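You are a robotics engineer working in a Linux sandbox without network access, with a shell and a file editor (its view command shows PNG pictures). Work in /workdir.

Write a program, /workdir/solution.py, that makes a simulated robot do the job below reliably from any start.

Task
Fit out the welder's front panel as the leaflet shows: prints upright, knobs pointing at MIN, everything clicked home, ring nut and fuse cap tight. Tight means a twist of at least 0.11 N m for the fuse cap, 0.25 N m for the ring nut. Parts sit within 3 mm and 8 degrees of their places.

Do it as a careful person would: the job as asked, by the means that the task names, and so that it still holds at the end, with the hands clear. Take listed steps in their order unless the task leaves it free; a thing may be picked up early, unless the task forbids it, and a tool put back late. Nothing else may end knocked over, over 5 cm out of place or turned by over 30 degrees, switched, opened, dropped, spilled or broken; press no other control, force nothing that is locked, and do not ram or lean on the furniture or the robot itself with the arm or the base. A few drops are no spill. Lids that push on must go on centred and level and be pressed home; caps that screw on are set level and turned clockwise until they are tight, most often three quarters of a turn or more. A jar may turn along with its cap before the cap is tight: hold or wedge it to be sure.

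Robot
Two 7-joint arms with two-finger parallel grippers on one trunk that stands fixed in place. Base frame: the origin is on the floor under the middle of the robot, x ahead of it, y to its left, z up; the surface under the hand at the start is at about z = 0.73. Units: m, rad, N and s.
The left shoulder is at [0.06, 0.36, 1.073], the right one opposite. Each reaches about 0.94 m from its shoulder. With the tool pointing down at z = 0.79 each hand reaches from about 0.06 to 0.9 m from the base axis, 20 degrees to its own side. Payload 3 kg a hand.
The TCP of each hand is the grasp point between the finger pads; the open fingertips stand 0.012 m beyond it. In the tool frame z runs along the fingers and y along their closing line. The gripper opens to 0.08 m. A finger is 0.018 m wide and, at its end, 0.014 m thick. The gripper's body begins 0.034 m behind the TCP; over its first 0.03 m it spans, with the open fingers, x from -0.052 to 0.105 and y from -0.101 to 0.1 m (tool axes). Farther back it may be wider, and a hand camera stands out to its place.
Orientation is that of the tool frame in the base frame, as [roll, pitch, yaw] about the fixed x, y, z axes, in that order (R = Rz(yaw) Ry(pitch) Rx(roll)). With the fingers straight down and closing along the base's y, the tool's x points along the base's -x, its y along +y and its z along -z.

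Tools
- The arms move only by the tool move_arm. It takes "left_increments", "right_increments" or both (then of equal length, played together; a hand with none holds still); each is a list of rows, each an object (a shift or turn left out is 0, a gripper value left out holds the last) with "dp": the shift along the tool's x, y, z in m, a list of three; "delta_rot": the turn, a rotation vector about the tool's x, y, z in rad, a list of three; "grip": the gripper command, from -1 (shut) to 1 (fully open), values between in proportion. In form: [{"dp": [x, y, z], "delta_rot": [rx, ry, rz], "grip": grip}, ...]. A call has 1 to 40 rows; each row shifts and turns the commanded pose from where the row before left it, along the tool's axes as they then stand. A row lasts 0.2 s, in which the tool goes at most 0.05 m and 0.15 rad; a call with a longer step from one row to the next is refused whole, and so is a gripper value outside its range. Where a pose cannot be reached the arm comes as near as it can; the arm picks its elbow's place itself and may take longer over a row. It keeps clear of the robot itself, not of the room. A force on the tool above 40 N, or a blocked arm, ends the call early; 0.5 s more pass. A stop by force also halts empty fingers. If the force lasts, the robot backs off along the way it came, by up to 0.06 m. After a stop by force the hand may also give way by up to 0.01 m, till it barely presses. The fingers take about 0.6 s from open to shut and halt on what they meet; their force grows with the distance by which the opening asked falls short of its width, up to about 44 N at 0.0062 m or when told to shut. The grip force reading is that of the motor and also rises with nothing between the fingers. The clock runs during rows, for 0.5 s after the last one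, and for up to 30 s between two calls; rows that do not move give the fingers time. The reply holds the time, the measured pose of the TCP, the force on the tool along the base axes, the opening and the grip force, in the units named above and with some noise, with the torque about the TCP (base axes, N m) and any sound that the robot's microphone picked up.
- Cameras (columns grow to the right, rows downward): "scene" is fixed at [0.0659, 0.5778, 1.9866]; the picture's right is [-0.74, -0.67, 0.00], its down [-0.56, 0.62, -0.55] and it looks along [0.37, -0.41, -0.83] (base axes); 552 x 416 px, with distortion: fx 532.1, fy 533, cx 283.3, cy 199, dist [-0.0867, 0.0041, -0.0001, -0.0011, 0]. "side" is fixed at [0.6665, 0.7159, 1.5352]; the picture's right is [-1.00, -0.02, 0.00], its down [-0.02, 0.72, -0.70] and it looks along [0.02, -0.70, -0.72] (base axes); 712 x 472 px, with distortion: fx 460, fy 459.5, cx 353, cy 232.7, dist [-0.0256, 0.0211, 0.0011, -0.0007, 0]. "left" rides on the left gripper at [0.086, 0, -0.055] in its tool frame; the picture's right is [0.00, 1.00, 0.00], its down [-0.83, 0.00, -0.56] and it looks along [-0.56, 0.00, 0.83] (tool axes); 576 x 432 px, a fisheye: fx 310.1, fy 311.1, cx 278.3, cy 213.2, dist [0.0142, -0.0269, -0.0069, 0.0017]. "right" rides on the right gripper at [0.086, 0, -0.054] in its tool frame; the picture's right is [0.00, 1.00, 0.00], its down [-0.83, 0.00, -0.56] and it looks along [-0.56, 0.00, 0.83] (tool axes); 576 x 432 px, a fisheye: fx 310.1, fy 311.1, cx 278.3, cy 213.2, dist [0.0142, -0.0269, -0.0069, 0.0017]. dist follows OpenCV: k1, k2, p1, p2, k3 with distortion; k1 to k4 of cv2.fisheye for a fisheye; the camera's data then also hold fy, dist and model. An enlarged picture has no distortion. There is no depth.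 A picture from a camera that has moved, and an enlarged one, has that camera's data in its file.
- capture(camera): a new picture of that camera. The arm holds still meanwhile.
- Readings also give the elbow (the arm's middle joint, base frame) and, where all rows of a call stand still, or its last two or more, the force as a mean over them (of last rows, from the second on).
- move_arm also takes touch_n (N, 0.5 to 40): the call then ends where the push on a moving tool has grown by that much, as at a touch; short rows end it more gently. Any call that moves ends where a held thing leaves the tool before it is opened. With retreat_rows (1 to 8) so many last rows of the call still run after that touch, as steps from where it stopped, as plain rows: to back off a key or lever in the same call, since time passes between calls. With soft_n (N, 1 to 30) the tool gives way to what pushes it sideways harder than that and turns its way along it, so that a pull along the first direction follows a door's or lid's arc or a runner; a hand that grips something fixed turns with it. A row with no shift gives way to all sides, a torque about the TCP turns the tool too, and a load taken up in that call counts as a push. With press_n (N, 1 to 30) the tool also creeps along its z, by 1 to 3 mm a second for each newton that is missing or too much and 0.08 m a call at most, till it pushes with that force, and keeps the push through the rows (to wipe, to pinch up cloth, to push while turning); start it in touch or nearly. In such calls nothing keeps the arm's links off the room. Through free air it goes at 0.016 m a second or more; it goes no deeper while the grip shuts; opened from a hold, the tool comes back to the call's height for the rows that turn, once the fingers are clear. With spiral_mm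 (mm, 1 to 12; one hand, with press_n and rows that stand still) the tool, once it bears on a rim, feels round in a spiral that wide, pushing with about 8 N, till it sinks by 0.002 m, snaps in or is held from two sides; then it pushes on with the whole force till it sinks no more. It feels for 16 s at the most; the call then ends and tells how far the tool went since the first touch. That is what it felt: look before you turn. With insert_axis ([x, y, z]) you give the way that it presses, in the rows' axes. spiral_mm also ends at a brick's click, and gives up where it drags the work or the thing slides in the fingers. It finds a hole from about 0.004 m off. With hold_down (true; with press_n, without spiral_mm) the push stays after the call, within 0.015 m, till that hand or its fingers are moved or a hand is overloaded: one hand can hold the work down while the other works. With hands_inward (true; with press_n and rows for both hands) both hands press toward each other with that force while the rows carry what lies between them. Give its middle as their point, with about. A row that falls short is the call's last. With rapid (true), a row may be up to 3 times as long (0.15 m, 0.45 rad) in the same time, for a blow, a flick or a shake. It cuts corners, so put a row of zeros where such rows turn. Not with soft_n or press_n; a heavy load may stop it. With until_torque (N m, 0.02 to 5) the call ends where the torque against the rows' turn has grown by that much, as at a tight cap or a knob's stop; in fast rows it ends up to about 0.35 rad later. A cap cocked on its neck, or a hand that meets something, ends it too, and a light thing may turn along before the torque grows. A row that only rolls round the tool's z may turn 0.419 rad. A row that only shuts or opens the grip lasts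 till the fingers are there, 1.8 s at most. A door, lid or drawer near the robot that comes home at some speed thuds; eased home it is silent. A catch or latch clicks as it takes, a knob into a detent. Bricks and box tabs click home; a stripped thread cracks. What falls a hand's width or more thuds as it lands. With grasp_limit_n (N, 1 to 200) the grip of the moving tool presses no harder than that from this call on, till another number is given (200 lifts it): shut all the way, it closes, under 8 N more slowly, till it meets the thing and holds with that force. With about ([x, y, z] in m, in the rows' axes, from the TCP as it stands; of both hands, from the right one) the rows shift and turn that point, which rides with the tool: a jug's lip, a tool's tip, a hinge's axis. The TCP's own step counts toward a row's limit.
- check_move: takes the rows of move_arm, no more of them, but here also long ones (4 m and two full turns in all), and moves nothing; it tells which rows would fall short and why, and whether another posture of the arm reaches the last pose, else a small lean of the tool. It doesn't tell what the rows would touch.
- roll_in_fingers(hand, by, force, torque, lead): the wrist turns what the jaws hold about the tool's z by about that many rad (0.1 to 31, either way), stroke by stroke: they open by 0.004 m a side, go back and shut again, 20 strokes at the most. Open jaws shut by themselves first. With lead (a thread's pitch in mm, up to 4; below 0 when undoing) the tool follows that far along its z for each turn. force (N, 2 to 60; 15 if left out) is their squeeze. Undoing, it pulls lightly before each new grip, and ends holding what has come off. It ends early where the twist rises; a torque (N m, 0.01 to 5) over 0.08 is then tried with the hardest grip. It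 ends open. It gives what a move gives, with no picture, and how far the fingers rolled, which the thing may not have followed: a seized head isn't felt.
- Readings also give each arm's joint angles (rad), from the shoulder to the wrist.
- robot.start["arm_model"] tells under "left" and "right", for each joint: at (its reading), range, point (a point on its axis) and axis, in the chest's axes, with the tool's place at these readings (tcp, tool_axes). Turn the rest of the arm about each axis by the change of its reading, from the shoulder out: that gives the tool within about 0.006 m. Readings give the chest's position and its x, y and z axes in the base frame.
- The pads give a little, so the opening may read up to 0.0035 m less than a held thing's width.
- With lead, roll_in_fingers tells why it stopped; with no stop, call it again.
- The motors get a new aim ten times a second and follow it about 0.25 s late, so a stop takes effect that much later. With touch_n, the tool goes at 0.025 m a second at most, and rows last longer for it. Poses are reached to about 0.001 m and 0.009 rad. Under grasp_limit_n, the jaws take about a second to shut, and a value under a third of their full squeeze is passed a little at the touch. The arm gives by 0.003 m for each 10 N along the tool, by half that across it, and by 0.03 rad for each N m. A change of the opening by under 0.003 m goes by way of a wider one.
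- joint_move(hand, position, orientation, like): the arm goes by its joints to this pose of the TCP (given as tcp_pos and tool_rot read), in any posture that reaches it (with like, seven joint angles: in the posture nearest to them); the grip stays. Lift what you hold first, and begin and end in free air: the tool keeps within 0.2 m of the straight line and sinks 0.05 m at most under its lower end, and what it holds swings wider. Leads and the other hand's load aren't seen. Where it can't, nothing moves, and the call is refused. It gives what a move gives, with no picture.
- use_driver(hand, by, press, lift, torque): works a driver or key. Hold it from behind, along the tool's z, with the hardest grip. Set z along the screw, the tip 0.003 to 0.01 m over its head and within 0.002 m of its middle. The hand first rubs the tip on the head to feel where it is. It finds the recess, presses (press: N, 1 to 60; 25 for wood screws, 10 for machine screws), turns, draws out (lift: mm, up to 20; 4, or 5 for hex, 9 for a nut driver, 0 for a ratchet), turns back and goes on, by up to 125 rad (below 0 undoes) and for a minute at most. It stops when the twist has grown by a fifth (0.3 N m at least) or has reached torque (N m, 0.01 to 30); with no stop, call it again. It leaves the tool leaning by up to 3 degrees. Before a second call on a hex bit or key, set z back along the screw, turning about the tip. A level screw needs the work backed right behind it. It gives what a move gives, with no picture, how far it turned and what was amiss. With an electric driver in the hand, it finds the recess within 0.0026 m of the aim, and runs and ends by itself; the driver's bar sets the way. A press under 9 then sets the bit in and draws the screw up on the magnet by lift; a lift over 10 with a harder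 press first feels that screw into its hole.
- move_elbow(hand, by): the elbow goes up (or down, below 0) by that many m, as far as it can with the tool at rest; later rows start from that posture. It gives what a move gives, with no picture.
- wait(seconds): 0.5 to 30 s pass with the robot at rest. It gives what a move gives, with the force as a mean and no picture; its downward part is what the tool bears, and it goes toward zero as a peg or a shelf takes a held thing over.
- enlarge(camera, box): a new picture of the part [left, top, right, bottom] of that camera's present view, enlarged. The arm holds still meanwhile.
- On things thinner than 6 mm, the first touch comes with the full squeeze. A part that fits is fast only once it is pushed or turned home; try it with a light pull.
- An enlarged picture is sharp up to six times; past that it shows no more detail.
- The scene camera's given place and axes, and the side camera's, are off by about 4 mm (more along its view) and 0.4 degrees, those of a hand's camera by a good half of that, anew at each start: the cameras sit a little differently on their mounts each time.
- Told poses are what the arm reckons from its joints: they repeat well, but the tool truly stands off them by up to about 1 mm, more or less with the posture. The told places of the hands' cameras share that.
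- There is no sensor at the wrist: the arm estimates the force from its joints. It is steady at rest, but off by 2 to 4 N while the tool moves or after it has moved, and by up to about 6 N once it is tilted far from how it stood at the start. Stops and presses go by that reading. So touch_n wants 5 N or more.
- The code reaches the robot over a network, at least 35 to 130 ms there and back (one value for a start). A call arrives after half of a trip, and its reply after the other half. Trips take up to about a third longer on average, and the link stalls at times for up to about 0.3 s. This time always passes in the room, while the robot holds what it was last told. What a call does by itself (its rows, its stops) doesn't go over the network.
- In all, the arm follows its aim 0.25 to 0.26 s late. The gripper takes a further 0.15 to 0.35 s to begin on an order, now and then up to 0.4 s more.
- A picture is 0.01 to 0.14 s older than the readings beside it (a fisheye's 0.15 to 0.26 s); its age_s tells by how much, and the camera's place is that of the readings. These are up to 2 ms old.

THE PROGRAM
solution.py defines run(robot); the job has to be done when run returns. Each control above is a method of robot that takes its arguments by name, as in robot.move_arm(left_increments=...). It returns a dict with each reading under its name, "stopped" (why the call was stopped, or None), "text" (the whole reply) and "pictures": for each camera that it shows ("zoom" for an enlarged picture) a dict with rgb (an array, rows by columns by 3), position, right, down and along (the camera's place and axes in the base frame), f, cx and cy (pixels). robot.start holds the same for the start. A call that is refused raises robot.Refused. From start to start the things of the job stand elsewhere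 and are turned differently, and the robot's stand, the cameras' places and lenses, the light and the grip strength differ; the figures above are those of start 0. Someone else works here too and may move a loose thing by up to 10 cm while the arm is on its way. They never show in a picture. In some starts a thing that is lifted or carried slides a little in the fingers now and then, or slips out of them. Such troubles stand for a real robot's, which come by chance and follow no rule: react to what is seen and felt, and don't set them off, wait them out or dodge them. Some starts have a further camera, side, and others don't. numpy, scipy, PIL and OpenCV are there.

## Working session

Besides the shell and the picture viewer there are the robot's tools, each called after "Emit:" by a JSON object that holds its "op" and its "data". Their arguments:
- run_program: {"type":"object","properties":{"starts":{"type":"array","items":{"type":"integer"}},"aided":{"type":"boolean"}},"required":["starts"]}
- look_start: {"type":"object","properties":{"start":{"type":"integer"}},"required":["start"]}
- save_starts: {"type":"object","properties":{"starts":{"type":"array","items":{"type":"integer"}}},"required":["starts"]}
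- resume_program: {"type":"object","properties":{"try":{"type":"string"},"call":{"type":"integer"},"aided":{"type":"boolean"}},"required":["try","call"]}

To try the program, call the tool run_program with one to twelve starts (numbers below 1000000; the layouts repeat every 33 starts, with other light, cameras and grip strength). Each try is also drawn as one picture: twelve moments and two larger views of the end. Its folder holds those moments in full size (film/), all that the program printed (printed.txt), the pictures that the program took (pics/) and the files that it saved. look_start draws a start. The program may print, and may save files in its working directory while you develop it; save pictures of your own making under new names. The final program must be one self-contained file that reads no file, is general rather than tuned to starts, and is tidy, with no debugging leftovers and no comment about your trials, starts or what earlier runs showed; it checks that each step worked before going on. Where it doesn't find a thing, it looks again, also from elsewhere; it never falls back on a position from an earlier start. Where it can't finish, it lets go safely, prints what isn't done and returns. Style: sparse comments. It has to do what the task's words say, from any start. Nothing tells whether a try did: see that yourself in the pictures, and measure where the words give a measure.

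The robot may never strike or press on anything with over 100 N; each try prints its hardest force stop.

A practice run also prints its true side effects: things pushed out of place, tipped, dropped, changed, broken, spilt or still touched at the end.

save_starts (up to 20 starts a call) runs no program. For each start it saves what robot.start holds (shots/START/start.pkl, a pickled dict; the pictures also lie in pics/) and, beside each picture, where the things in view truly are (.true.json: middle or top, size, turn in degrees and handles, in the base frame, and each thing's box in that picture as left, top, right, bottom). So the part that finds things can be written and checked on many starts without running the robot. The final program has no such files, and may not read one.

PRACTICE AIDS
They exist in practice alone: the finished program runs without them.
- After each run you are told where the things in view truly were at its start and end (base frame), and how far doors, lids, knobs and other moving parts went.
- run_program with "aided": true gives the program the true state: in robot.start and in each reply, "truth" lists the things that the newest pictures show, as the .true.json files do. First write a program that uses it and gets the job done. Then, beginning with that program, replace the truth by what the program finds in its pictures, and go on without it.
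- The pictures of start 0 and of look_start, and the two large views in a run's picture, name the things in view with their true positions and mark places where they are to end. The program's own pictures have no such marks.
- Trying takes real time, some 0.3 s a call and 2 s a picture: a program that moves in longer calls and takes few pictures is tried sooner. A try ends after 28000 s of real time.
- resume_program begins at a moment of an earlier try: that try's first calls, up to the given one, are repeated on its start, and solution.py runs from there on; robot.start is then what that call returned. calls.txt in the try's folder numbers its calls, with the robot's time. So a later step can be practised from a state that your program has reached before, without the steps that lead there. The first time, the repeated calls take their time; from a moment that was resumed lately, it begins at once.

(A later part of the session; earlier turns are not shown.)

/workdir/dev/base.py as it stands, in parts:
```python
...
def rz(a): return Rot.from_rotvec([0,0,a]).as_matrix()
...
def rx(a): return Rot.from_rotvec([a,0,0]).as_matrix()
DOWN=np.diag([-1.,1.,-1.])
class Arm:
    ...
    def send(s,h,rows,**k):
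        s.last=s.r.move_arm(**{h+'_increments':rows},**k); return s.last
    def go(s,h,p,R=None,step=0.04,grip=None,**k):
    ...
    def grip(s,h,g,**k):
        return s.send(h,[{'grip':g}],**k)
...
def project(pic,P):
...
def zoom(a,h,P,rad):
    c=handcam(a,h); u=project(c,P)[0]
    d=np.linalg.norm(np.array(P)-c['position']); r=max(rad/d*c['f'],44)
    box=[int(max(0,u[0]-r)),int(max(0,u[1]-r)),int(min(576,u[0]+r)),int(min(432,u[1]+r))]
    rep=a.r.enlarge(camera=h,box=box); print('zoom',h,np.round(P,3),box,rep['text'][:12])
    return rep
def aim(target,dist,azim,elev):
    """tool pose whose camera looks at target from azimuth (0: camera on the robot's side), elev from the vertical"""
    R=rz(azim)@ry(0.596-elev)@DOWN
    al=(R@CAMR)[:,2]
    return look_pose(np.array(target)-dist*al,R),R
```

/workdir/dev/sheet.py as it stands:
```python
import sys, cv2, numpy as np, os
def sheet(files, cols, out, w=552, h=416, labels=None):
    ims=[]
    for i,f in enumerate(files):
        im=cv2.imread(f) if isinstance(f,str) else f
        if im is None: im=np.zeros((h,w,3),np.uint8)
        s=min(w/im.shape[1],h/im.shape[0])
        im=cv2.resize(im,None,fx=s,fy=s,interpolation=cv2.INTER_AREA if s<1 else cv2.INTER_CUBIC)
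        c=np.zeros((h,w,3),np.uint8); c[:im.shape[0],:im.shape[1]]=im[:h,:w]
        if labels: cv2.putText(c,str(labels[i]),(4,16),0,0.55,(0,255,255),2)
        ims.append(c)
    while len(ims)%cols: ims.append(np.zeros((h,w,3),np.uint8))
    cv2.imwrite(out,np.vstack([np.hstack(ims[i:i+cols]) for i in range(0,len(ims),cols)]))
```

Emit:
{"op": "run_program", "data": {"starts": [0]}}

```text
start 0: the program ran to its end; ended at 80 s after 69 calls; force stops 0; side effects: none; picture: runs/006_start0/film.png
truly, at the start (base frame, m): insulating bush middle [0.579, -0.497, 0.741], turned 100.0 degrees; torch connector middle [0.521, -0.253, 0.748], turned 121.0 degrees; panel fuse middle [0.625, -0.324, 0.75], turned -85.0 degrees; volt meter middle [0.516, 0.024, 0.742], turned 73.0 degrees; amp meter middle [0.789, 0.029, 0.747], turned -177.0 degrees; gas rocker middle [0.498, 0.334, 0.745], turned -20.0 degrees; power rocker middle [0.851, 0.372, 0.745], turned 32.0 degrees; voltage knob middle [0.594, 0.161, 0.763], turned -1.0 degrees; speed knob middle [0.596, 0.318, 0.763], turned -91.0 degrees; ready lens middle [0.554, -0.351, 0.745], turned -150.0 degrees; overheat lens middle [0.462, -0.425, 0.745], turned -9.0 degrees; minus terminal middle [0.874, 0.205, 0.745], turned 99.0 degrees; plus terminal middle [0.492, 0.174, 0.745], turned 43.0 degrees; ring nut middle [0.766, -0.343, 0.765], turned -85.0 degrees; fuse cap middle [0.642, -0.408, 0.765], turned -69.0 degrees; control parts board middle [0.667, 0.238, 0.742], turned -91.0 degrees
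truly, at the end (base frame, m): insulating bush middle [0.579, -0.497, 0.741], turned 100.0 degrees; torch connector middle [0.521, -0.253, 0.748], turned 121.0 degrees; panel fuse middle [0.625, -0.324, 0.75], turned -85.0 degrees; volt meter middle [0.516, 0.024, 0.742], turned 73.0 degrees; amp meter middle [0.789, 0.029, 0.747], turned -177.0 degrees; gas rocker middle [0.498, 0.334, 0.745], turned -20.0 degrees; power rocker middle [0.851, 0.372, 0.745], turned 32.0 degrees; voltage knob middle [0.594, 0.161, 0.763], turned -1.0 degrees; speed knob middle [0.596, 0.318, 0.763], turned -91.0 degrees; ready lens middle [0.554, -0.351, 0.745], turned -150.0 degrees; overheat lens middle [0.462, -0.425, 0.745], turned -9.0 degrees; minus terminal middle [0.874, 0.205, 0.745], turned 99.0 degrees; plus terminal middle [0.492, 0.174, 0.745], turned 43.0 degrees; ring nut middle [0.766, -0.343, 0.765], turned -85.0 degrees; fuse cap middle [0.642, -0.408, 0.765], turned -69.0 degrees; torch parts board middle [0.704, -0.348, 0.742], turned -85.0 degrees
 rot [0.0036 0.004  0.0056] None [0.0, -0.8, -0.5] 34.6
zoom left [ 0.665 -0.07   0.78 ] [105, 40, 450, 385] 1.30 times; 
go left [ 0.6575 -0.07    0.9416] err mm [-0.2 -0.3  0.5] rot [ 0.0015  0.001  -0.0061] None [1.4, 0.0, -0.6] 37.0
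zoom left [ 0.665 -0.07   0.78 ] [92, 27, 464, 398] 1.15 times; 
go left [ 0.6193 -0.023   0.949 ] err mm [ 0.4  0.1 -0.2] rot [-0.0075 -0.0023  0.0024] None [1.1, 0.0, 0.2] 40.3
zoom left [ 0.665 -0.07   0.78 ] [106, 39, 450, 384] 1.31 times; 
go left [ 0.6598 -0.0646  0.9416] err mm [-0.3 -0.3 -0.9] rot [ 0.0024 -0.0025 -0.0006] None [1.7, 0.0, 0.7] 43.2
zoom left [ 0.665 -0.07   0.78 ] [91, 26, 464, 399] 1.14 times; 
go left [ 0.6604 -0.0046  0.949 ] err mm [0.3 0.  0.3] rot [-0.0002  0.0036 -0.0026] None [1.8, -1.2, -1.1] 46.2
zoom left [ 0.665 -0.07   0.78 ] [106, 41, 450, 385] 1.31 times; 
go left [ 0.6645 -0.0625  0.9416] err mm [-0.3 -0.3 -0.2] rot [-0.001  -0.0005 -0.0017] None [0.5, 1.0, 0.7] 48.8
zoom left [ 0.665 -0.07   0.78 ] [92, 26, 464, 399] 1.14 times; 
go left [ 0.6193 -0.117   0.949 ] err mm [-0.4  0.6  0. ] rot [-0.0025  0.0002  0.0026] None [0.3, 1.2, 0.2] 54.3
zoom left [ 0.665 -0.07   0.78 ] [106, 41, 450, 385] 1.31 times; 
go left [ 0.6598 -0.0754  0.9416] err mm [-0.1 -0.6 -0.5] rot [ 0.0025 -0.0017  0.0004] None [1.3, 0.5, -0.8] 57.5
zoom left [ 0.665 -0.07   0.78 ] [91, 25, 464, 398] 1.14 times; 
go left [0.45 0.35 1.  ] err mm [0.  0.  1.2] rot [-0.0036  0.002  -0.0036] None [2.3, -2.1, 0.2] 62.5
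go left [0.55 0.   1.05] err mm [ 1.6  0.4 -1.7] rot [0.0056 0.003  0.0006] None [1.3, 1.6, -0.7] 65.1
go right [ 0.55 -0.3   1.1 ] err mm [-2.1 -1.3 -0.2] rot [ 0.002  -0.0039 -0.0012] None [-0.3, 0.1, -0.1] 69.2
go left [0.55 0.   1.05] err mm [0.3 0.2 0.3] rot [0.0016 0.002  0.0006] None [0.8, -1.8, -1.7] 70.0
zoom right [0.55 0.   1.1 ] [176, 184, 377, 385] 2.47 times; 
zoom right [0.55 0.   1.06] [230, 207, 323, 300] 5.99 times; 
go left [0.55 0.   1.05] err mm [ 0.5 -0.1 -0.2] rot [0.0032 0.0025 0.0024] None [0.1, 0.3, 0.0] 73.3
zoom right [0.55 0.   1.1 ] [176, 184, 377, 385] 2.47 times; 
zoom right [0.55 0.   1.06] [230, 207, 323, 300] 5.99 times; 
go left [0.55 0.   1.05] err mm [ 0.1  0.6 -1.3] rot [-0.002  -0.0036 -0.0068] None [-0.3, 0.4, 0.5] 76.6
zoom right [0.55 0.   1.1 ] [175, 183, 377, 385] 2.45 times; 
zoom right [0.55 0.   1.06] [230, 206, 323, 299] 6.00 times; 
zoom right [0.55 0.   1.06] [232, 209, 320, 297] 6.35 times; 
zoom left [0.55 0.   1.05] [201, 268, 354, 420] 2.96 times;
```

```bash
cd /workdir; python3 -c "
import sys,glob; sys.path.insert(0,'dev')
from sheet import *
fs=sorted(glob.glob('runs/006_start0/pics/*.png'))[4:]
print(len(fs))
sheet(fs[:16],4,'view/a.png',w=480,h=480)
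sheet(fs[16:],3,'view/b.png',w=576,h=576)
"
```

```text
25
```

View /workdir/view/a.png

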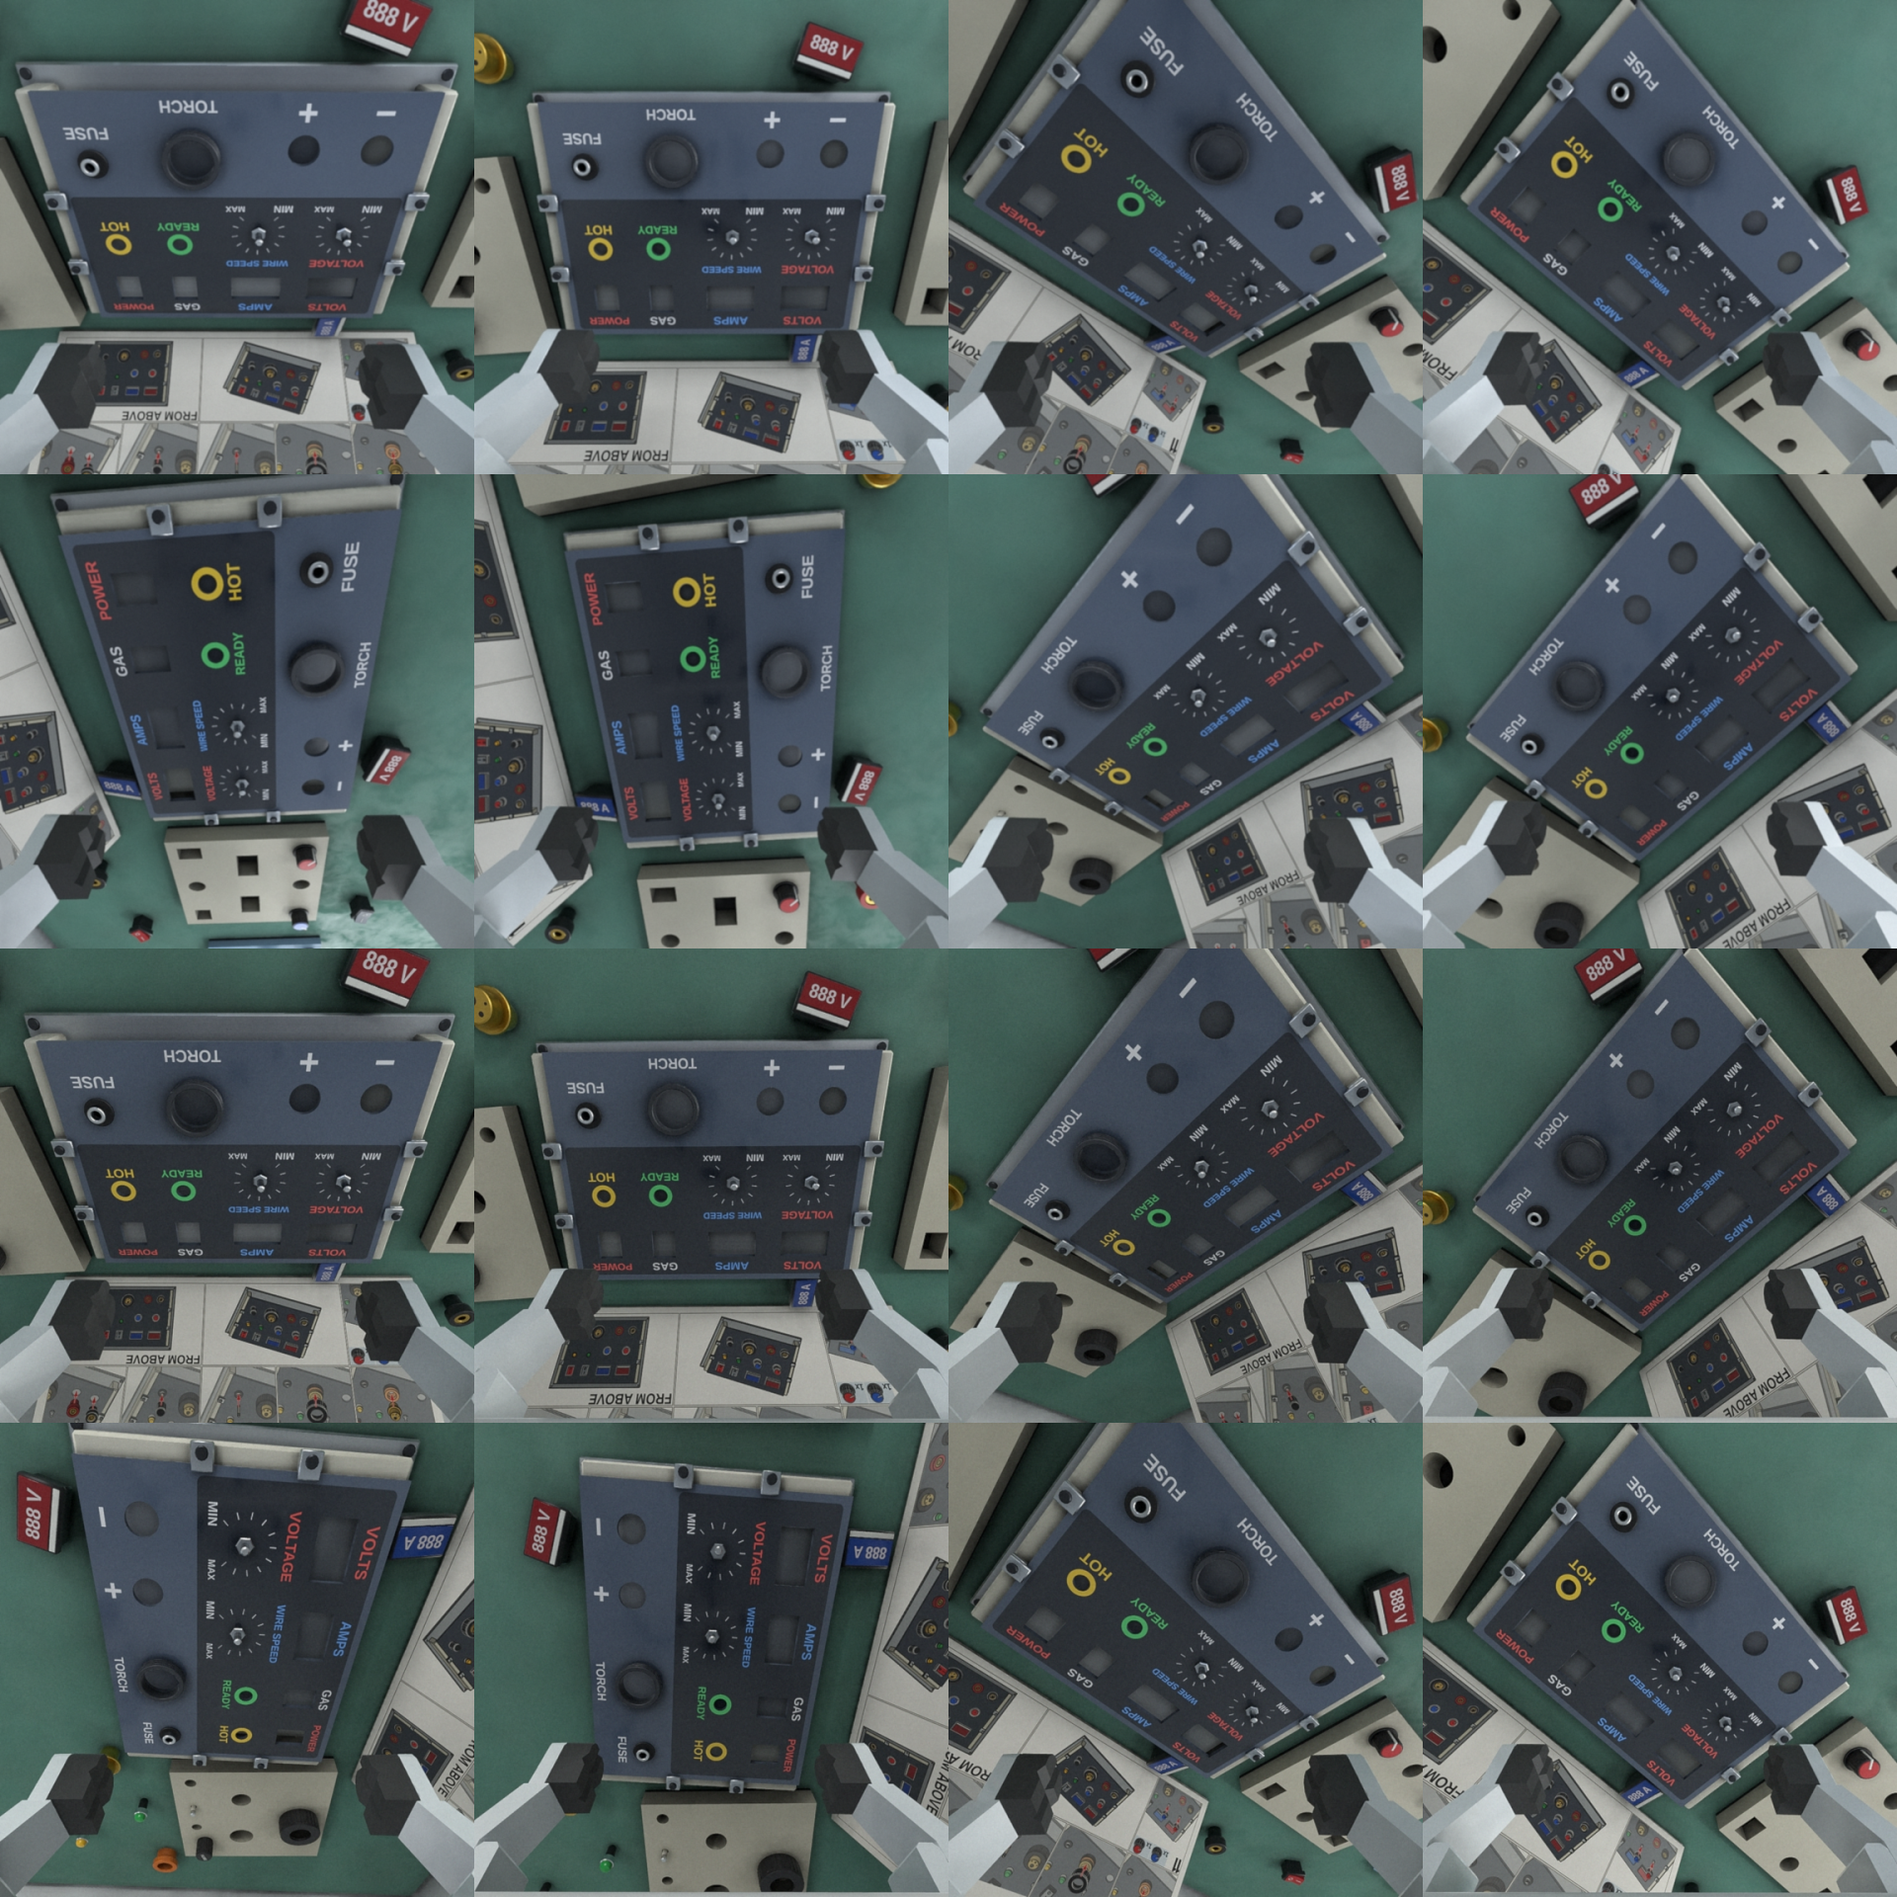

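View /workdir/view/b.png

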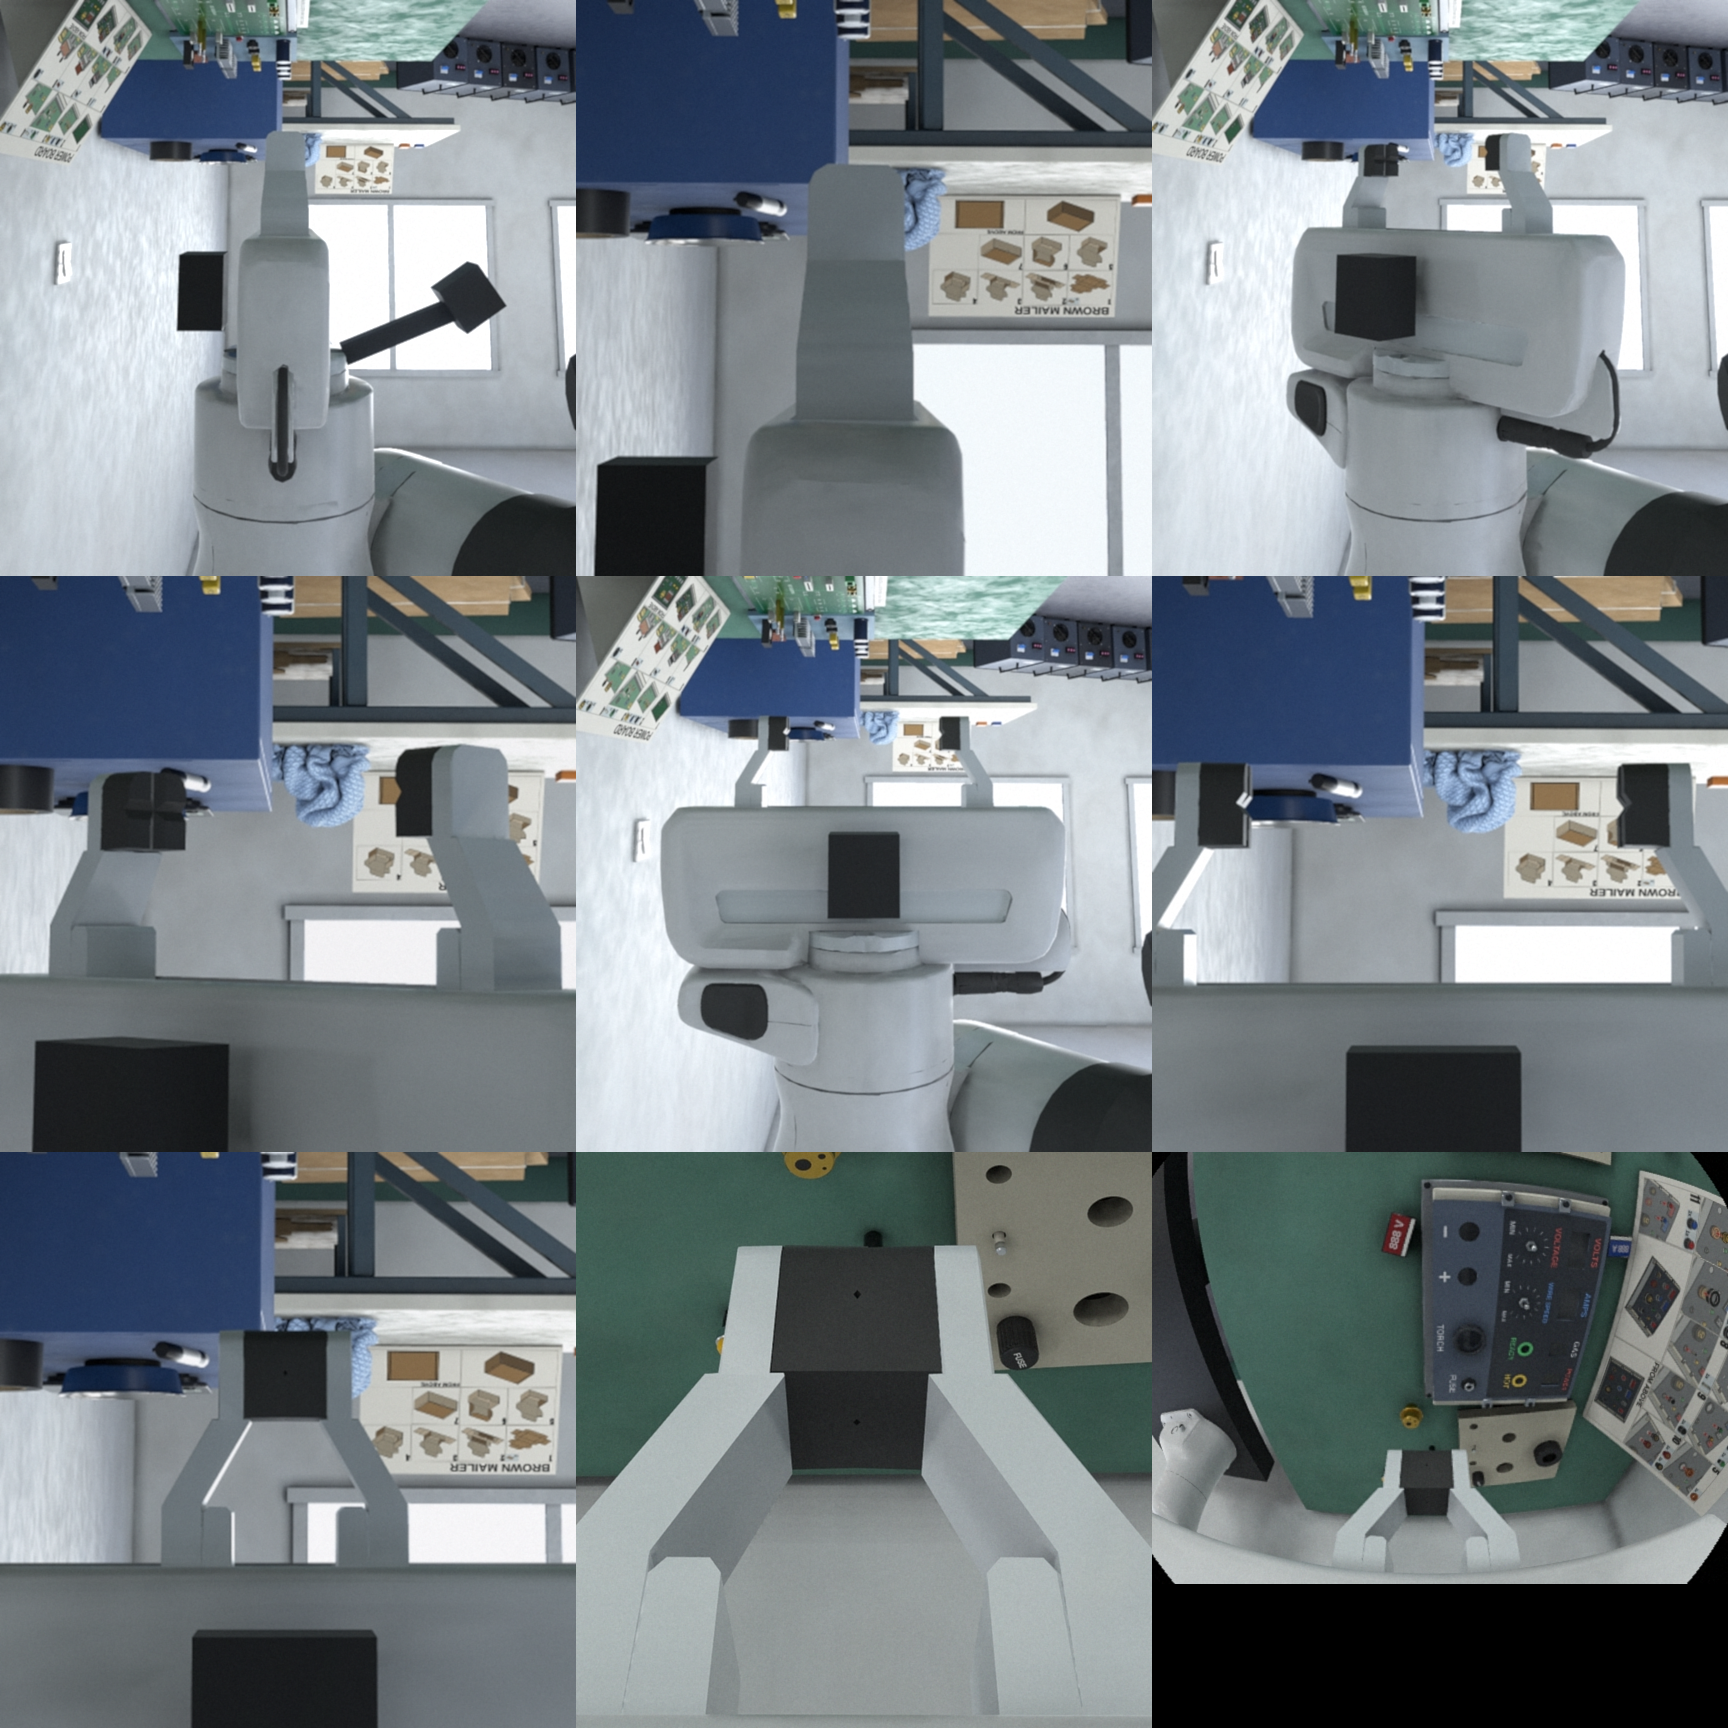

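```bash
cd /workdir; cat > dev/util.py <<'E'
import json,glob,sys
sys.path.insert(0,'/workdir/dev')
from base import *
from sheet import sheet
def load(f):
    c=json.load(open(f[:-4]+'.json'))
    for k in ('position','right','down','along','dist'):
        if k in c: c[k]=np.array(c[k],float)
    c['rgb']=cv2.imread(f)[:,:,::-1].copy(); c['file']=f
    return c
def pics(run,skip=True):
    fs=sorted(glob.glob(f'/workdir/runs/{run}*/pics/*.png'),key=lambda f:int(f.split('/')[-1].split('_')[0]))
    return [load(f) for f in fs if not(skip and f.split('/')[-1].startswith('000'))]
def ortho(pic,O,U,V,nu,nv):
    uu,vv=np.meshgrid(np.arange(nu),np.arange(nv))
    P=np.array(O)+uu.reshape(-1,1)*np.array(U)+vv.reshape(-1,1)*np.array(V)
    m=project(pic,P).reshape(nv,nu,2).astype(np.float32)
    return cv2.remap(pic['rgb'],m[...,0],m[...,1],cv2.INTER_CUBIC)
def save(f,im): cv2.imwrite('/workdir/view/'+f,np.ascontiguousarray(im[...,::-1]) if im.ndim==3 else im)
E
cat > dev/t1.py <<'E'
from util import *
P=pics('006')[:16]
res=0.0005
for z in np.arange(0.76,0.79,0.003):
    ims=[cv2.cvtColor(ortho(p,[0.77,0.08,z],[0,-res,0],[-res,0,0],600,440),cv2.COLOR_RGB2GRAY).astype(np.float32) for p in P[:8]]
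    hp=[i-cv2.GaussianBlur(i,(0,0),6) for i in ims]
    print(round(z,3),np.mean(np.mean(hp,0)[60:400,60:540]**2))
z=0.772
ims=[ortho(p,[0.78,0.09,z],[0,-res,0],[-res,0,0],640,480) for p in P]
save('a.png',np.vstack([np.median(ims[:8],0),np.median(ims[8:],0)]).astype(np.uint8))
E
cd dev; python3 t1.py
```

```text
0.76 17.851513
0.763 18.932426
0.766 24.191467
0.769 34.445244
0.772 48.3135
0.775 53.933193
0.778 45.96445
0.781 31.399565
0.784 24.884901
0.787 20.453787
0.79 19.004549
```

View /workdir/view/a.png

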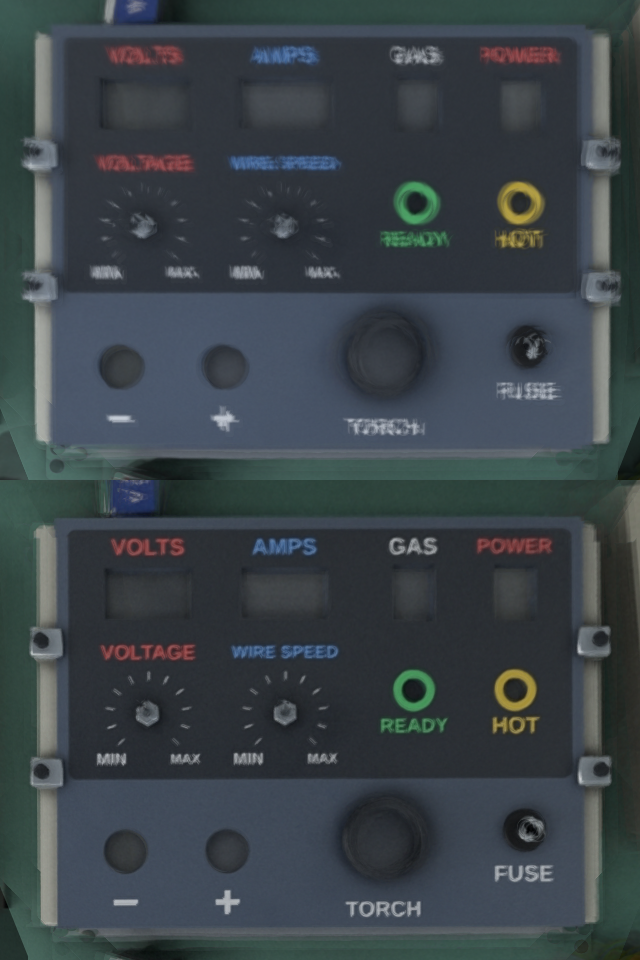

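```bash
cd /workdir/dev; cat > ba.py <<'E'
from util import *
from scipy.optimize import least_squares
import pickle
P=pics('006')[:16]
res=0.0004; O=np.array([0.78,0.09,0.774]); U=np.array([0,-res,0]); V=np.array([-res,0,0]); nu,nv=800,600
def feat(im):
    g=im.max(2).astype(np.float32); g=cv2.GaussianBlur(g,(0,0),1.0)
    t=cv2.morphologyEx(g,cv2.MORPH_TOPHAT,np.ones((15,15),np.uint8))
    return t
ims=[ortho(p,O,U,V,nu,nv) for p in P]
ref=feat(ims[9])
s=1.25
centres=[(148,67),(285,67),(413,66),(514,66),(148,172),(285,172),(112,279),(185,279),(248,279),(322,279),(413,210),(515,210),(413,245),(515,245),(125,423),(228,422),(384,429),(524,394)]
obs=[]
for i,im in enumerate(ims):
    f=feat(im)
    for j,(u,v) in enumerate(centres):
        u,v=int(u*s),int(v*s); w,h=(45,16) if j not in(10,11,6,7,8,9,14,15) else ((30,30) if j in (10,11) else (22,18))
        T=ref[v-h:v+h+1,u-w:u+w+1]; m=22
        S=f[max(0,v-h-m):v+h+m+1,u-w-m:u+w+m+1]
        if v-h-m<0: continue
        r=cv2.matchTemplate(S,T,cv2.TM_CCOEFF_NORMED); _,mx,_,l=cv2.minMaxLoc(r)
        if mx<0.8 or min(l)<1 or max(l)>2*m-1: continue
        x,y=l; dx=(r[y,x-1]-r[y,x+1])/(2*(r[y,x-1]-2*r[y,x]+r[y,x+1])); dy=(r[y-1,x]-r[y+1,x])/(2*(r[y-1,x]-2*r[y,x]+r[y+1,x]))
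        X=O+(u+x+dx-m)*U+(v+y+dy-m)*V
        obs.append((i,j,project(P[i],X)[0]))
print(len(obs))
X0=np.array([O+int(u*s)*U+int(v*s)*V for u,v in centres])
def camof(p,he,dv):
    C=np.stack([p['right'],p['down'],p['along']],1); u,_,vt=np.linalg.svd(C); C=u@vt
    q=dict(p); pos=p['position']+C@he[:3]+dv[:3]; C=Rot.from_rotvec(dv[3:]).as_matrix()@C@Rot.from_rotvec(he[3:]).as_matrix()
    q.update(position=pos,right=C[:,0],down=C[:,1],along=C[:,2]); return q
def unpack(x):
    he=x[:12].reshape(2,6); dv=x[12:108].reshape(16,6); xy=x[108:144].reshape(18,2); pl=x[144:147]
    X=np.c_[xy,pl[0]+pl[1]*(xy[:,0]-0.66)+pl[2]*(xy[:,1]+0.07)]
    return he,dv,X,x[147:149]
def f(x):
    he,dv,X,c=unpack(x); cams=[camof(p,he[i//8],dv[i]) for i,p in enumerate(P)]
    r=[(project(cams[i],X[j])[0]+c-u)/0.1 for i,j,u in obs]
    return np.concatenate(r+[(dv/np.array([3e-4]*3+[1e-3]*3)).ravel(),c/0.5])
x=np.r_[np.zeros(108),X0[:,:2].ravel(),0.774,0,0,0,0]
S=least_squares(f,x,loss='soft_l1',x_scale='jac')
he,dv,X,c=unpack(S.x)
np.set_printoptions(precision=2,suppress=True,linewidth=150)
print('he mm/mrad',he*1000,'c',c); print(dv*1000); print(S.x[144:147]*1000); print('rms px',np.sqrt(np.mean(S.fun[:2*len(obs)]**2))*0.1)
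print(X*1000)
cams=[camof(p,he[i//8],dv[i]) for i,p in enumerate(P)]
pickle.dump((cams,he,X,S.x[144:147]),open('ba.pkl','wb'))
z=S.x[144]
ims=[ortho(p,[0.78,0.09,z],[0,-0.0002,0],[-0.0002,0,0],1600,1200) for p in cams]
save('a.png',np.median(ims,0).astype(np.uint8))
E
python3 ba.py
```

```text
288
he mm/mrad [[ 1.65 -3.15 -0.39 -1.61  1.36 -2.65]
 [ 1.12 -0.52 -5.34 -2.14 -1.06  0.71]] c [-0.25 -0.36]
[[ 0.04 -0.24 -0.13 -0.54  0.83 -0.23]
 [-0.05  0.11  0.21  0.1   0.09  0.01]
 [-0.01 -0.28  0.05  0.12  0.3  -0.11]
 [-0.06  0.09 -0.07  0.53  0.44 -0.16]
 [-0.15 -0.02  0.08  1.08  0.73  0.39]
 [-0.12  0.2  -0.42  0.46  0.43  0.09]
 [-0.18 -0.02  0.03 -0.49  0.84 -0.12]
 [ 0.06 -0.08  0.04 -0.52  0.96  0.06]
 [ 0.15  0.07 -0.03 -0.52 -0.37  0.32]
 [-0.17 -0.    0.08 -0.17 -0.36  0.13]
 [ 0.05 -0.06 -0.01  0.27 -0.34  0.17]
 [-0.05  0.02 -0.05  0.52 -0.35 -0.66]
 [ 0.1   0.21 -0.03  0.58 -0.62 -0.26]
 [ 0.07  0.   -0.03  0.28 -0.91 -0.81]
 [ 0.23  0.09  0.04 -1.04 -0.79  0.23]
 [ 0.08 -0.13  0.11 -0.51 -0.88  0.58]]
[771.05  -0.39   0.29]
rms px 0.02258339312158758
[[ 750.89   19.96  771.04]
 [ 750.9   -50.8   771.02]
 [ 751.32 -117.03  771.  ]
 [ 751.32 -169.28  770.99]
 [ 696.21   19.92  771.06]
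 [ 696.18  -50.79  771.04]
 [ 641.18   38.44  771.09]
 [ 641.11    0.86  771.08]
 [ 641.13  -31.77  771.07]
 [ 641.1   -69.8   771.06]
 [ 676.68 -116.99  771.03]
 [ 676.65 -169.55  771.02]
 [ 658.44 -116.97  771.04]
 [ 658.44 -169.5   771.02]
 [ 566.81   31.82  771.12]
 [ 567.16  -21.43  771.1 ]
 [ 563.38 -101.94  771.08]
 [ 581.47 -174.28  771.05]]
```

View /workdir/view/a.png

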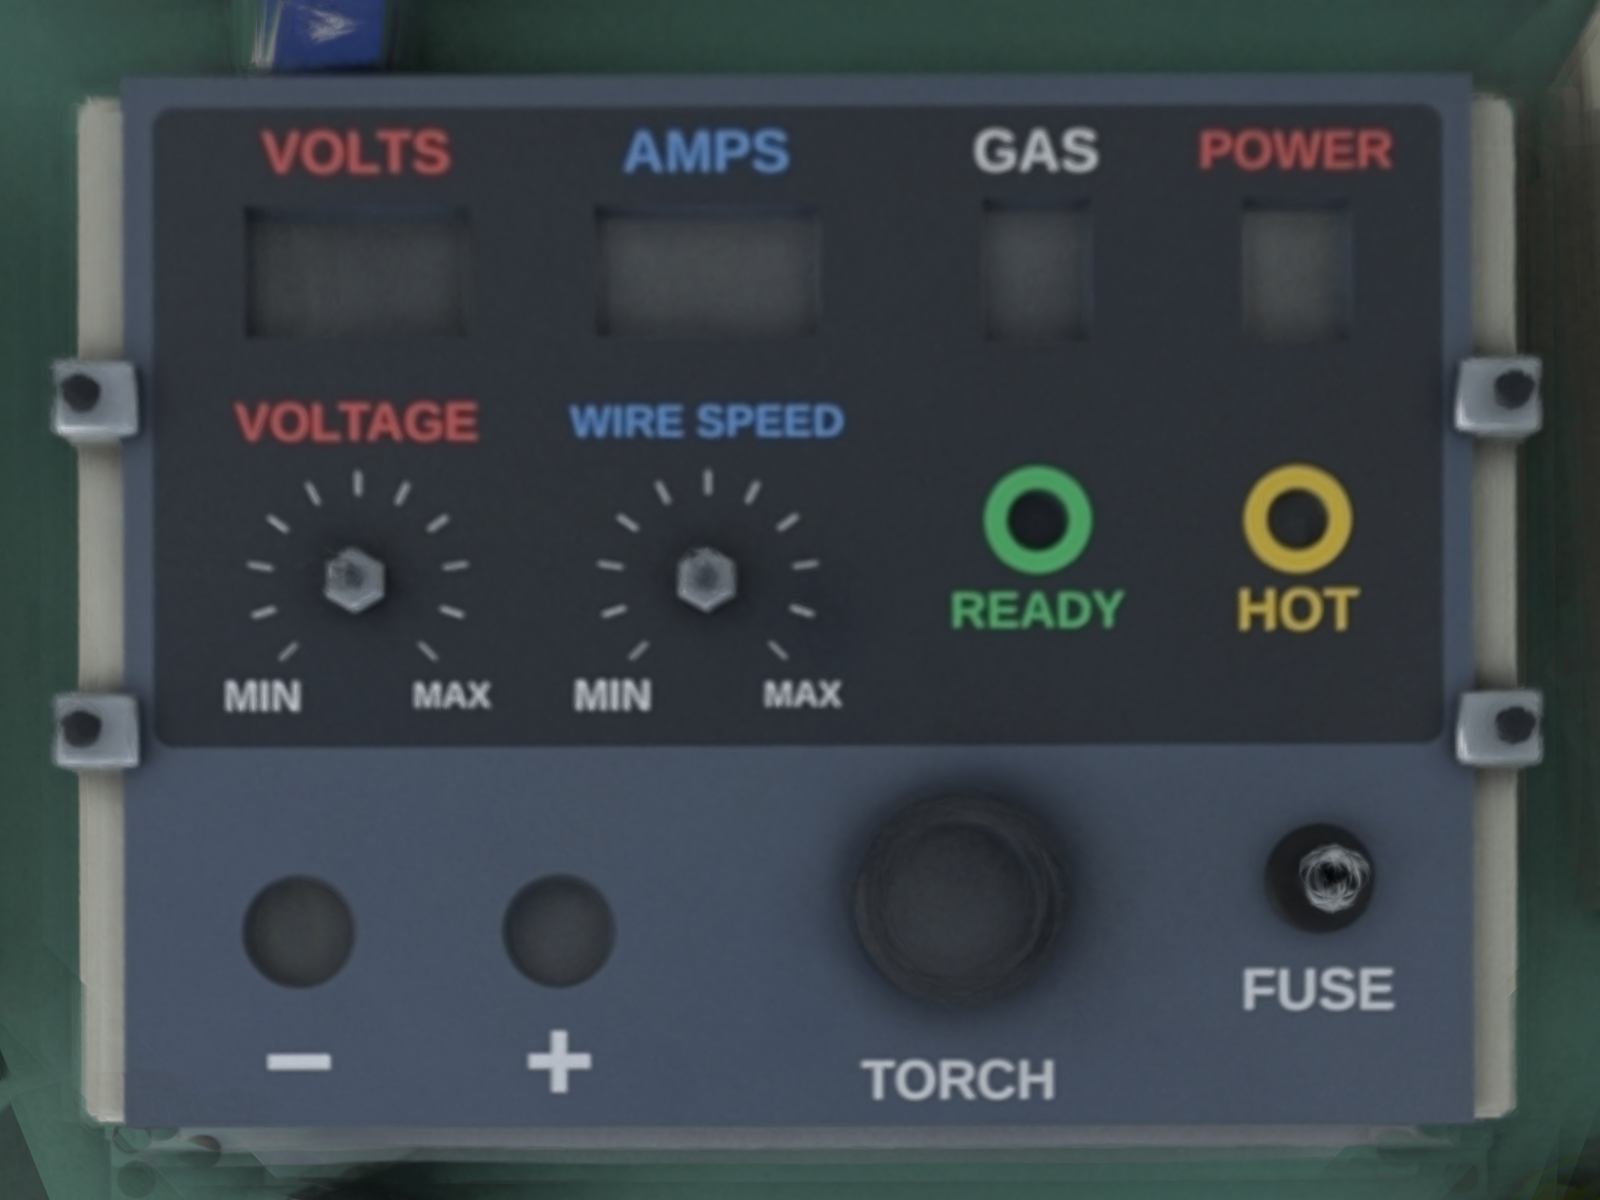

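```bash
cd /workdir; cat dev/base.py > solution.py; cat >> solution.py <<'E'
def run(robot):
    a=Arm(robot)
    T={t['name']:t for t in robot.start['truth']}
    jobs={'left':[('volt meter',0),('gas rocker',1),('voltage knob',None),('plus terminal',None)],
          'right':[('ready lens',None),('insulating bush',None),('torch connector',None),('ring nut',None),('panel fuse',None),('fuse cap',None)]}
    for h,lst in jobs.items():
        o='right' if h=='left' else 'left'; sg=1 if h=='left' else -1
        a.go(h,[0.5,0.3*sg,1.0],DOWN)
        S=np.array([0.55,0.08*sg,1.05])
        p,R=aim(S-[0,0,0.015],0.23,sg*1.5708,1.5708); a.go(o,p,R)
        for n,ax in lst:
            t=T[n]; c=np.array(t['centre']); top=t['foot_top_z'][1]
            yaw=0 if ax is None else (math.radians(t['yaw'])+ax*math.pi/2+math.pi/2)%math.pi-math.pi/2
            R=rz(yaw)@DOWN
            a.go(h,[c[0],c[1],0.93],R,grip=1)
            a.go(h,[c[0],c[1],top+0.04],R); a.send(h,[{}]*2)
            zoom(a,h,c,0.03)
            g=[c[0],c[1],top+0.004]
            a.go(h,g,R,step=0.015)
            r=a.grip(h,-1); r=a.send(h,[{}]*3); print('PART',n,r[h+'_opening'],r[h+'_grip_force'],r[h+'_force'])
            a.go(h,[c[0],c[1],0.93],R)
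            a.go(h,S,rz(-sg*1.5708)@DOWN); a.send(h,[{}]*2)
            zoom(a,h,S-[0,0,0.012],0.028)
            zoom(a,o,S-[0,0,0.015],0.03)
            a.go(h,S,rz(-sg*0.5)@DOWN); a.send(h,[{}]*2)
            zoom(a,o,S-[0,0,0.015],0.03)
            Rt=rx(-sg*1.0)@rz(-sg*1.5708)@DOWN
            a.go(h,S-[0,0,0.008],Rt); a.send(h,[{}]*2)
            zoom(a,o,S-[0,0,0.008]+Rt[:,2]*0.015,0.03)
            a.go(h,S,DOWN)
            a.go(h,[c[0],c[1],0.93],R)
            a.go(h,[c[0],c[1],top+0.04],R)
            a.go(h,g,R,step=0.01)
            a.grip(h,0.9); a.go(h,[c[0],c[1],0.93],R)
        a.go(h,[0.5,0.3*sg,1.0],DOWN)
E
```

```text
(no output)
```

Emit:
{"op": "run_program", "data": {"starts": [0], "aided": true}}

```text
start 0: the program ran to its end; ended at 351 s after 246 calls; force stops 2, the hardest at 50 N; side effects: none; picture: runs/007_start0/film.png
truly, at the start (base frame, m): insulating bush middle [0.579, -0.497, 0.741], turned 100.0 degrees; torch connector middle [0.521, -0.253, 0.748], turned 121.0 degrees; panel fuse middle [0.625, -0.324, 0.75], turned -85.0 degrees; volt meter middle [0.516, 0.024, 0.742], turned 73.0 degrees; amp meter middle [0.789, 0.029, 0.747], turned -177.0 degrees; gas rocker middle [0.498, 0.334, 0.745], turned -20.0 degrees; power rocker middle [0.851, 0.372, 0.745], turned 32.0 degrees; voltage knob middle [0.594, 0.161, 0.763], turned -1.0 degrees; speed knob middle [0.596, 0.318, 0.763], turned -91.0 degrees; ready lens middle [0.554, -0.351, 0.745], turned -150.0 degrees; overheat lens middle [0.462, -0.425, 0.745], turned -9.0 degrees; minus terminal middle [0.874, 0.205, 0.745], turned 99.0 degrees; plus terminal middle [0.492, 0.174, 0.745], turned 43.0 degrees; ring nut middle [0.766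, -0.343, 0.765], turned -85.0 degrees; fuse cap middle [0.642, -0.408, 0.765], turned -69.0 degrees; control parts board middle [0.667, 0.238, 0.742], turned -91.0 degrees
truly, at the end (base frame, m): insulating bush middle [0.578, -0.497, 0.741], turned 99.0 degrees; torch connector middle [0.52, -0.253, 0.748], turned 121.0 degrees; panel fuse middle [0.626, -0.323, 0.75], turned -79.0 degrees; volt meter middle [0.523, 0.021, 0.742], turned 72.0 degrees; amp meter middle [0.789, 0.029, 0.747], turned -177.0 degrees; gas rocker middle [0.498, 0.334, 0.745], turned -20.0 degrees; power rocker middle [0.851, 0.372, 0.745], turned 32.0 degrees; voltage knob middle [0.594, 0.161, 0.763], turned -1.0 degrees; speed knob middle [0.596, 0.318, 0.763], turned -91.0 degrees; ready lens middle [0.553, -0.351, 0.745], turned -151.0 degrees; overheat lens middle [0.462, -0.425, 0.745], turned -9.0 degrees; minus terminal middle [0.874, 0.205, 0.745], turned 99.0 degrees; plus terminal middle [0.493, 0.174, 0.745], turned 44.0 degrees; ring nut middle [0.765, -0.343, 0.765], turned -86.0 degrees; fuse cap middle [0.641, -0.408, 0.765], turned -70.0 degrees; torch parts board middle [0.704, -0.348, 0.742], turned -86.0 degrees
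0002 -0.0089] None [-1.5, 0.3, 1.8] 303.9
zoom left [ 0.55  -0.067  1.034] [233, 167, 321, 255] 6.46 times; 
go right [ 0.55 -0.08  1.05] err mm [ 0.3  0.3 -0.5] rot [-0.0016 -0.004   0.0126] None [-1.1, 1.8, -0.3] 308.4
go right [ 0.625 -0.324  0.93 ] err mm [-2.4 -0.9 -0.2] rot [ 0.0036  0.002  -0.0086] None [0.3, 2.9, -0.5] 310.5
go right [ 0.625 -0.324  0.806] err mm [-0.6 -0.8  0.3] rot [-0.0056  0.002  -0.0006] None [-2.5, 1.6, 0.5] 311.9
go right [ 0.625 -0.324  0.77 ] err mm [0.8 0.5 0.4] rot [ 0.0016 -0.002   0.0004] None [-2.1, 0.8, 0.9] 313.3
go right [ 0.625 -0.324  0.93 ] err mm [ 0.4 -0.7  0. ] rot [ 0.0016 -0.004   0.0004] None [-0.4, 1.3, 0.2] 316.3
go right [ 0.642 -0.408  0.93 ] err mm [-0.8  1.   0. ] rot [-0.0036  0.004   0.0016] None [-2.7, 1.2, -0.5] 318.2
go right [ 0.642 -0.408  0.817] err mm [ 0.  -1.1 -0.3] rot [0.0016 0.002  0.0016] None [-1.1, 0.1, 0.2] 320.1
zoom right [ 0.642 -0.408  0.765] [212, 171, 348, 307] 4.04 times; 
go right [ 0.642 -0.408  0.781] err mm [0.1 0.1 0.1] rot [0.0016 0.002  0.0036] None [-0.9, 0.3, 0.5] 322.4
PART fuse cap 0.0216 43.4 [-0.5, 1.4, 0.6]
go right [ 0.642 -0.408  0.93 ] err mm [-0.6 -0.1 -0.7] rot [ 0.0006 -0.004  -0.0036] None [0.3, 1.5, -1.1] 326.6
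go right [ 0.55 -0.08  1.05] err mm [-1.3 -1.6  0.4] rot [0.004  0.0016 0.0038] None [-1.8, 1.1, -0.7] 329.7
zoom right [ 0.55  -0.08   1.038] [193, 232, 351, 391] 3.09 times; 
zoom left [ 0.55  -0.08   1.035] [233, 169, 321, 257] 6.47 times; 
go right [ 0.55 -0.08  1.05] err mm [0.3 0.4 0.4] rot [-0.0031 -0.0017  0.0066] None [-1.0, 1.0, 0.3] 333.3
zoom left [ 0.55  -0.08   1.035] [233, 169, 321, 257] 6.47 times; 
go right [ 0.55  -0.08   1.042] err mm [0.2 0.5 0.4] rot [0.     0.0019 0.0008] None [-0.8, 0.5, 1.6] 337.5
zoom left [ 0.55  -0.067  1.034] [233, 167, 321, 255] 6.46 times; 
go right [ 0.55 -0.08  1.05] err mm [ 0.  -0.8 -0.8] rot [-0.0016 -0.      0.0036] None [-0.5, -0.2, 0.2] 342.0
go right [ 0.642 -0.408  0.93 ] err mm [-0.6  0.   0.4] rot [-0.0036 -0.003  -0.0004] None [-1.7, 1.4, 1.3] 344.5
go right [ 0.642 -0.408  0.817] err mm [-0.6  0.6  1.2] rot [ 0.0016 -0.002  -0.0016] None [-1.0, 0.8, 0.8] 345.7
go right [ 0.642 -0.408  0.781] err mm [ 0.  -0.5  0.1] rot [ 0.0016 -0.002  -0.0036] None [-1.5, 1.4, 2.9] 347.1
go right [ 0.642 -0.408  0.93 ] err mm [ 0.3 -0.5  0. ] rot [0.0026 0.002  0.0046] None [-0.8, 1.7, -0.7] 349.9
go right [ 0.5 -0.3  1. ] err mm [0.3 0.2 0.6] rot [-0.0006 -0.002  -0.0056] None [-1.4, -0.1, -0.7] 351.4
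```

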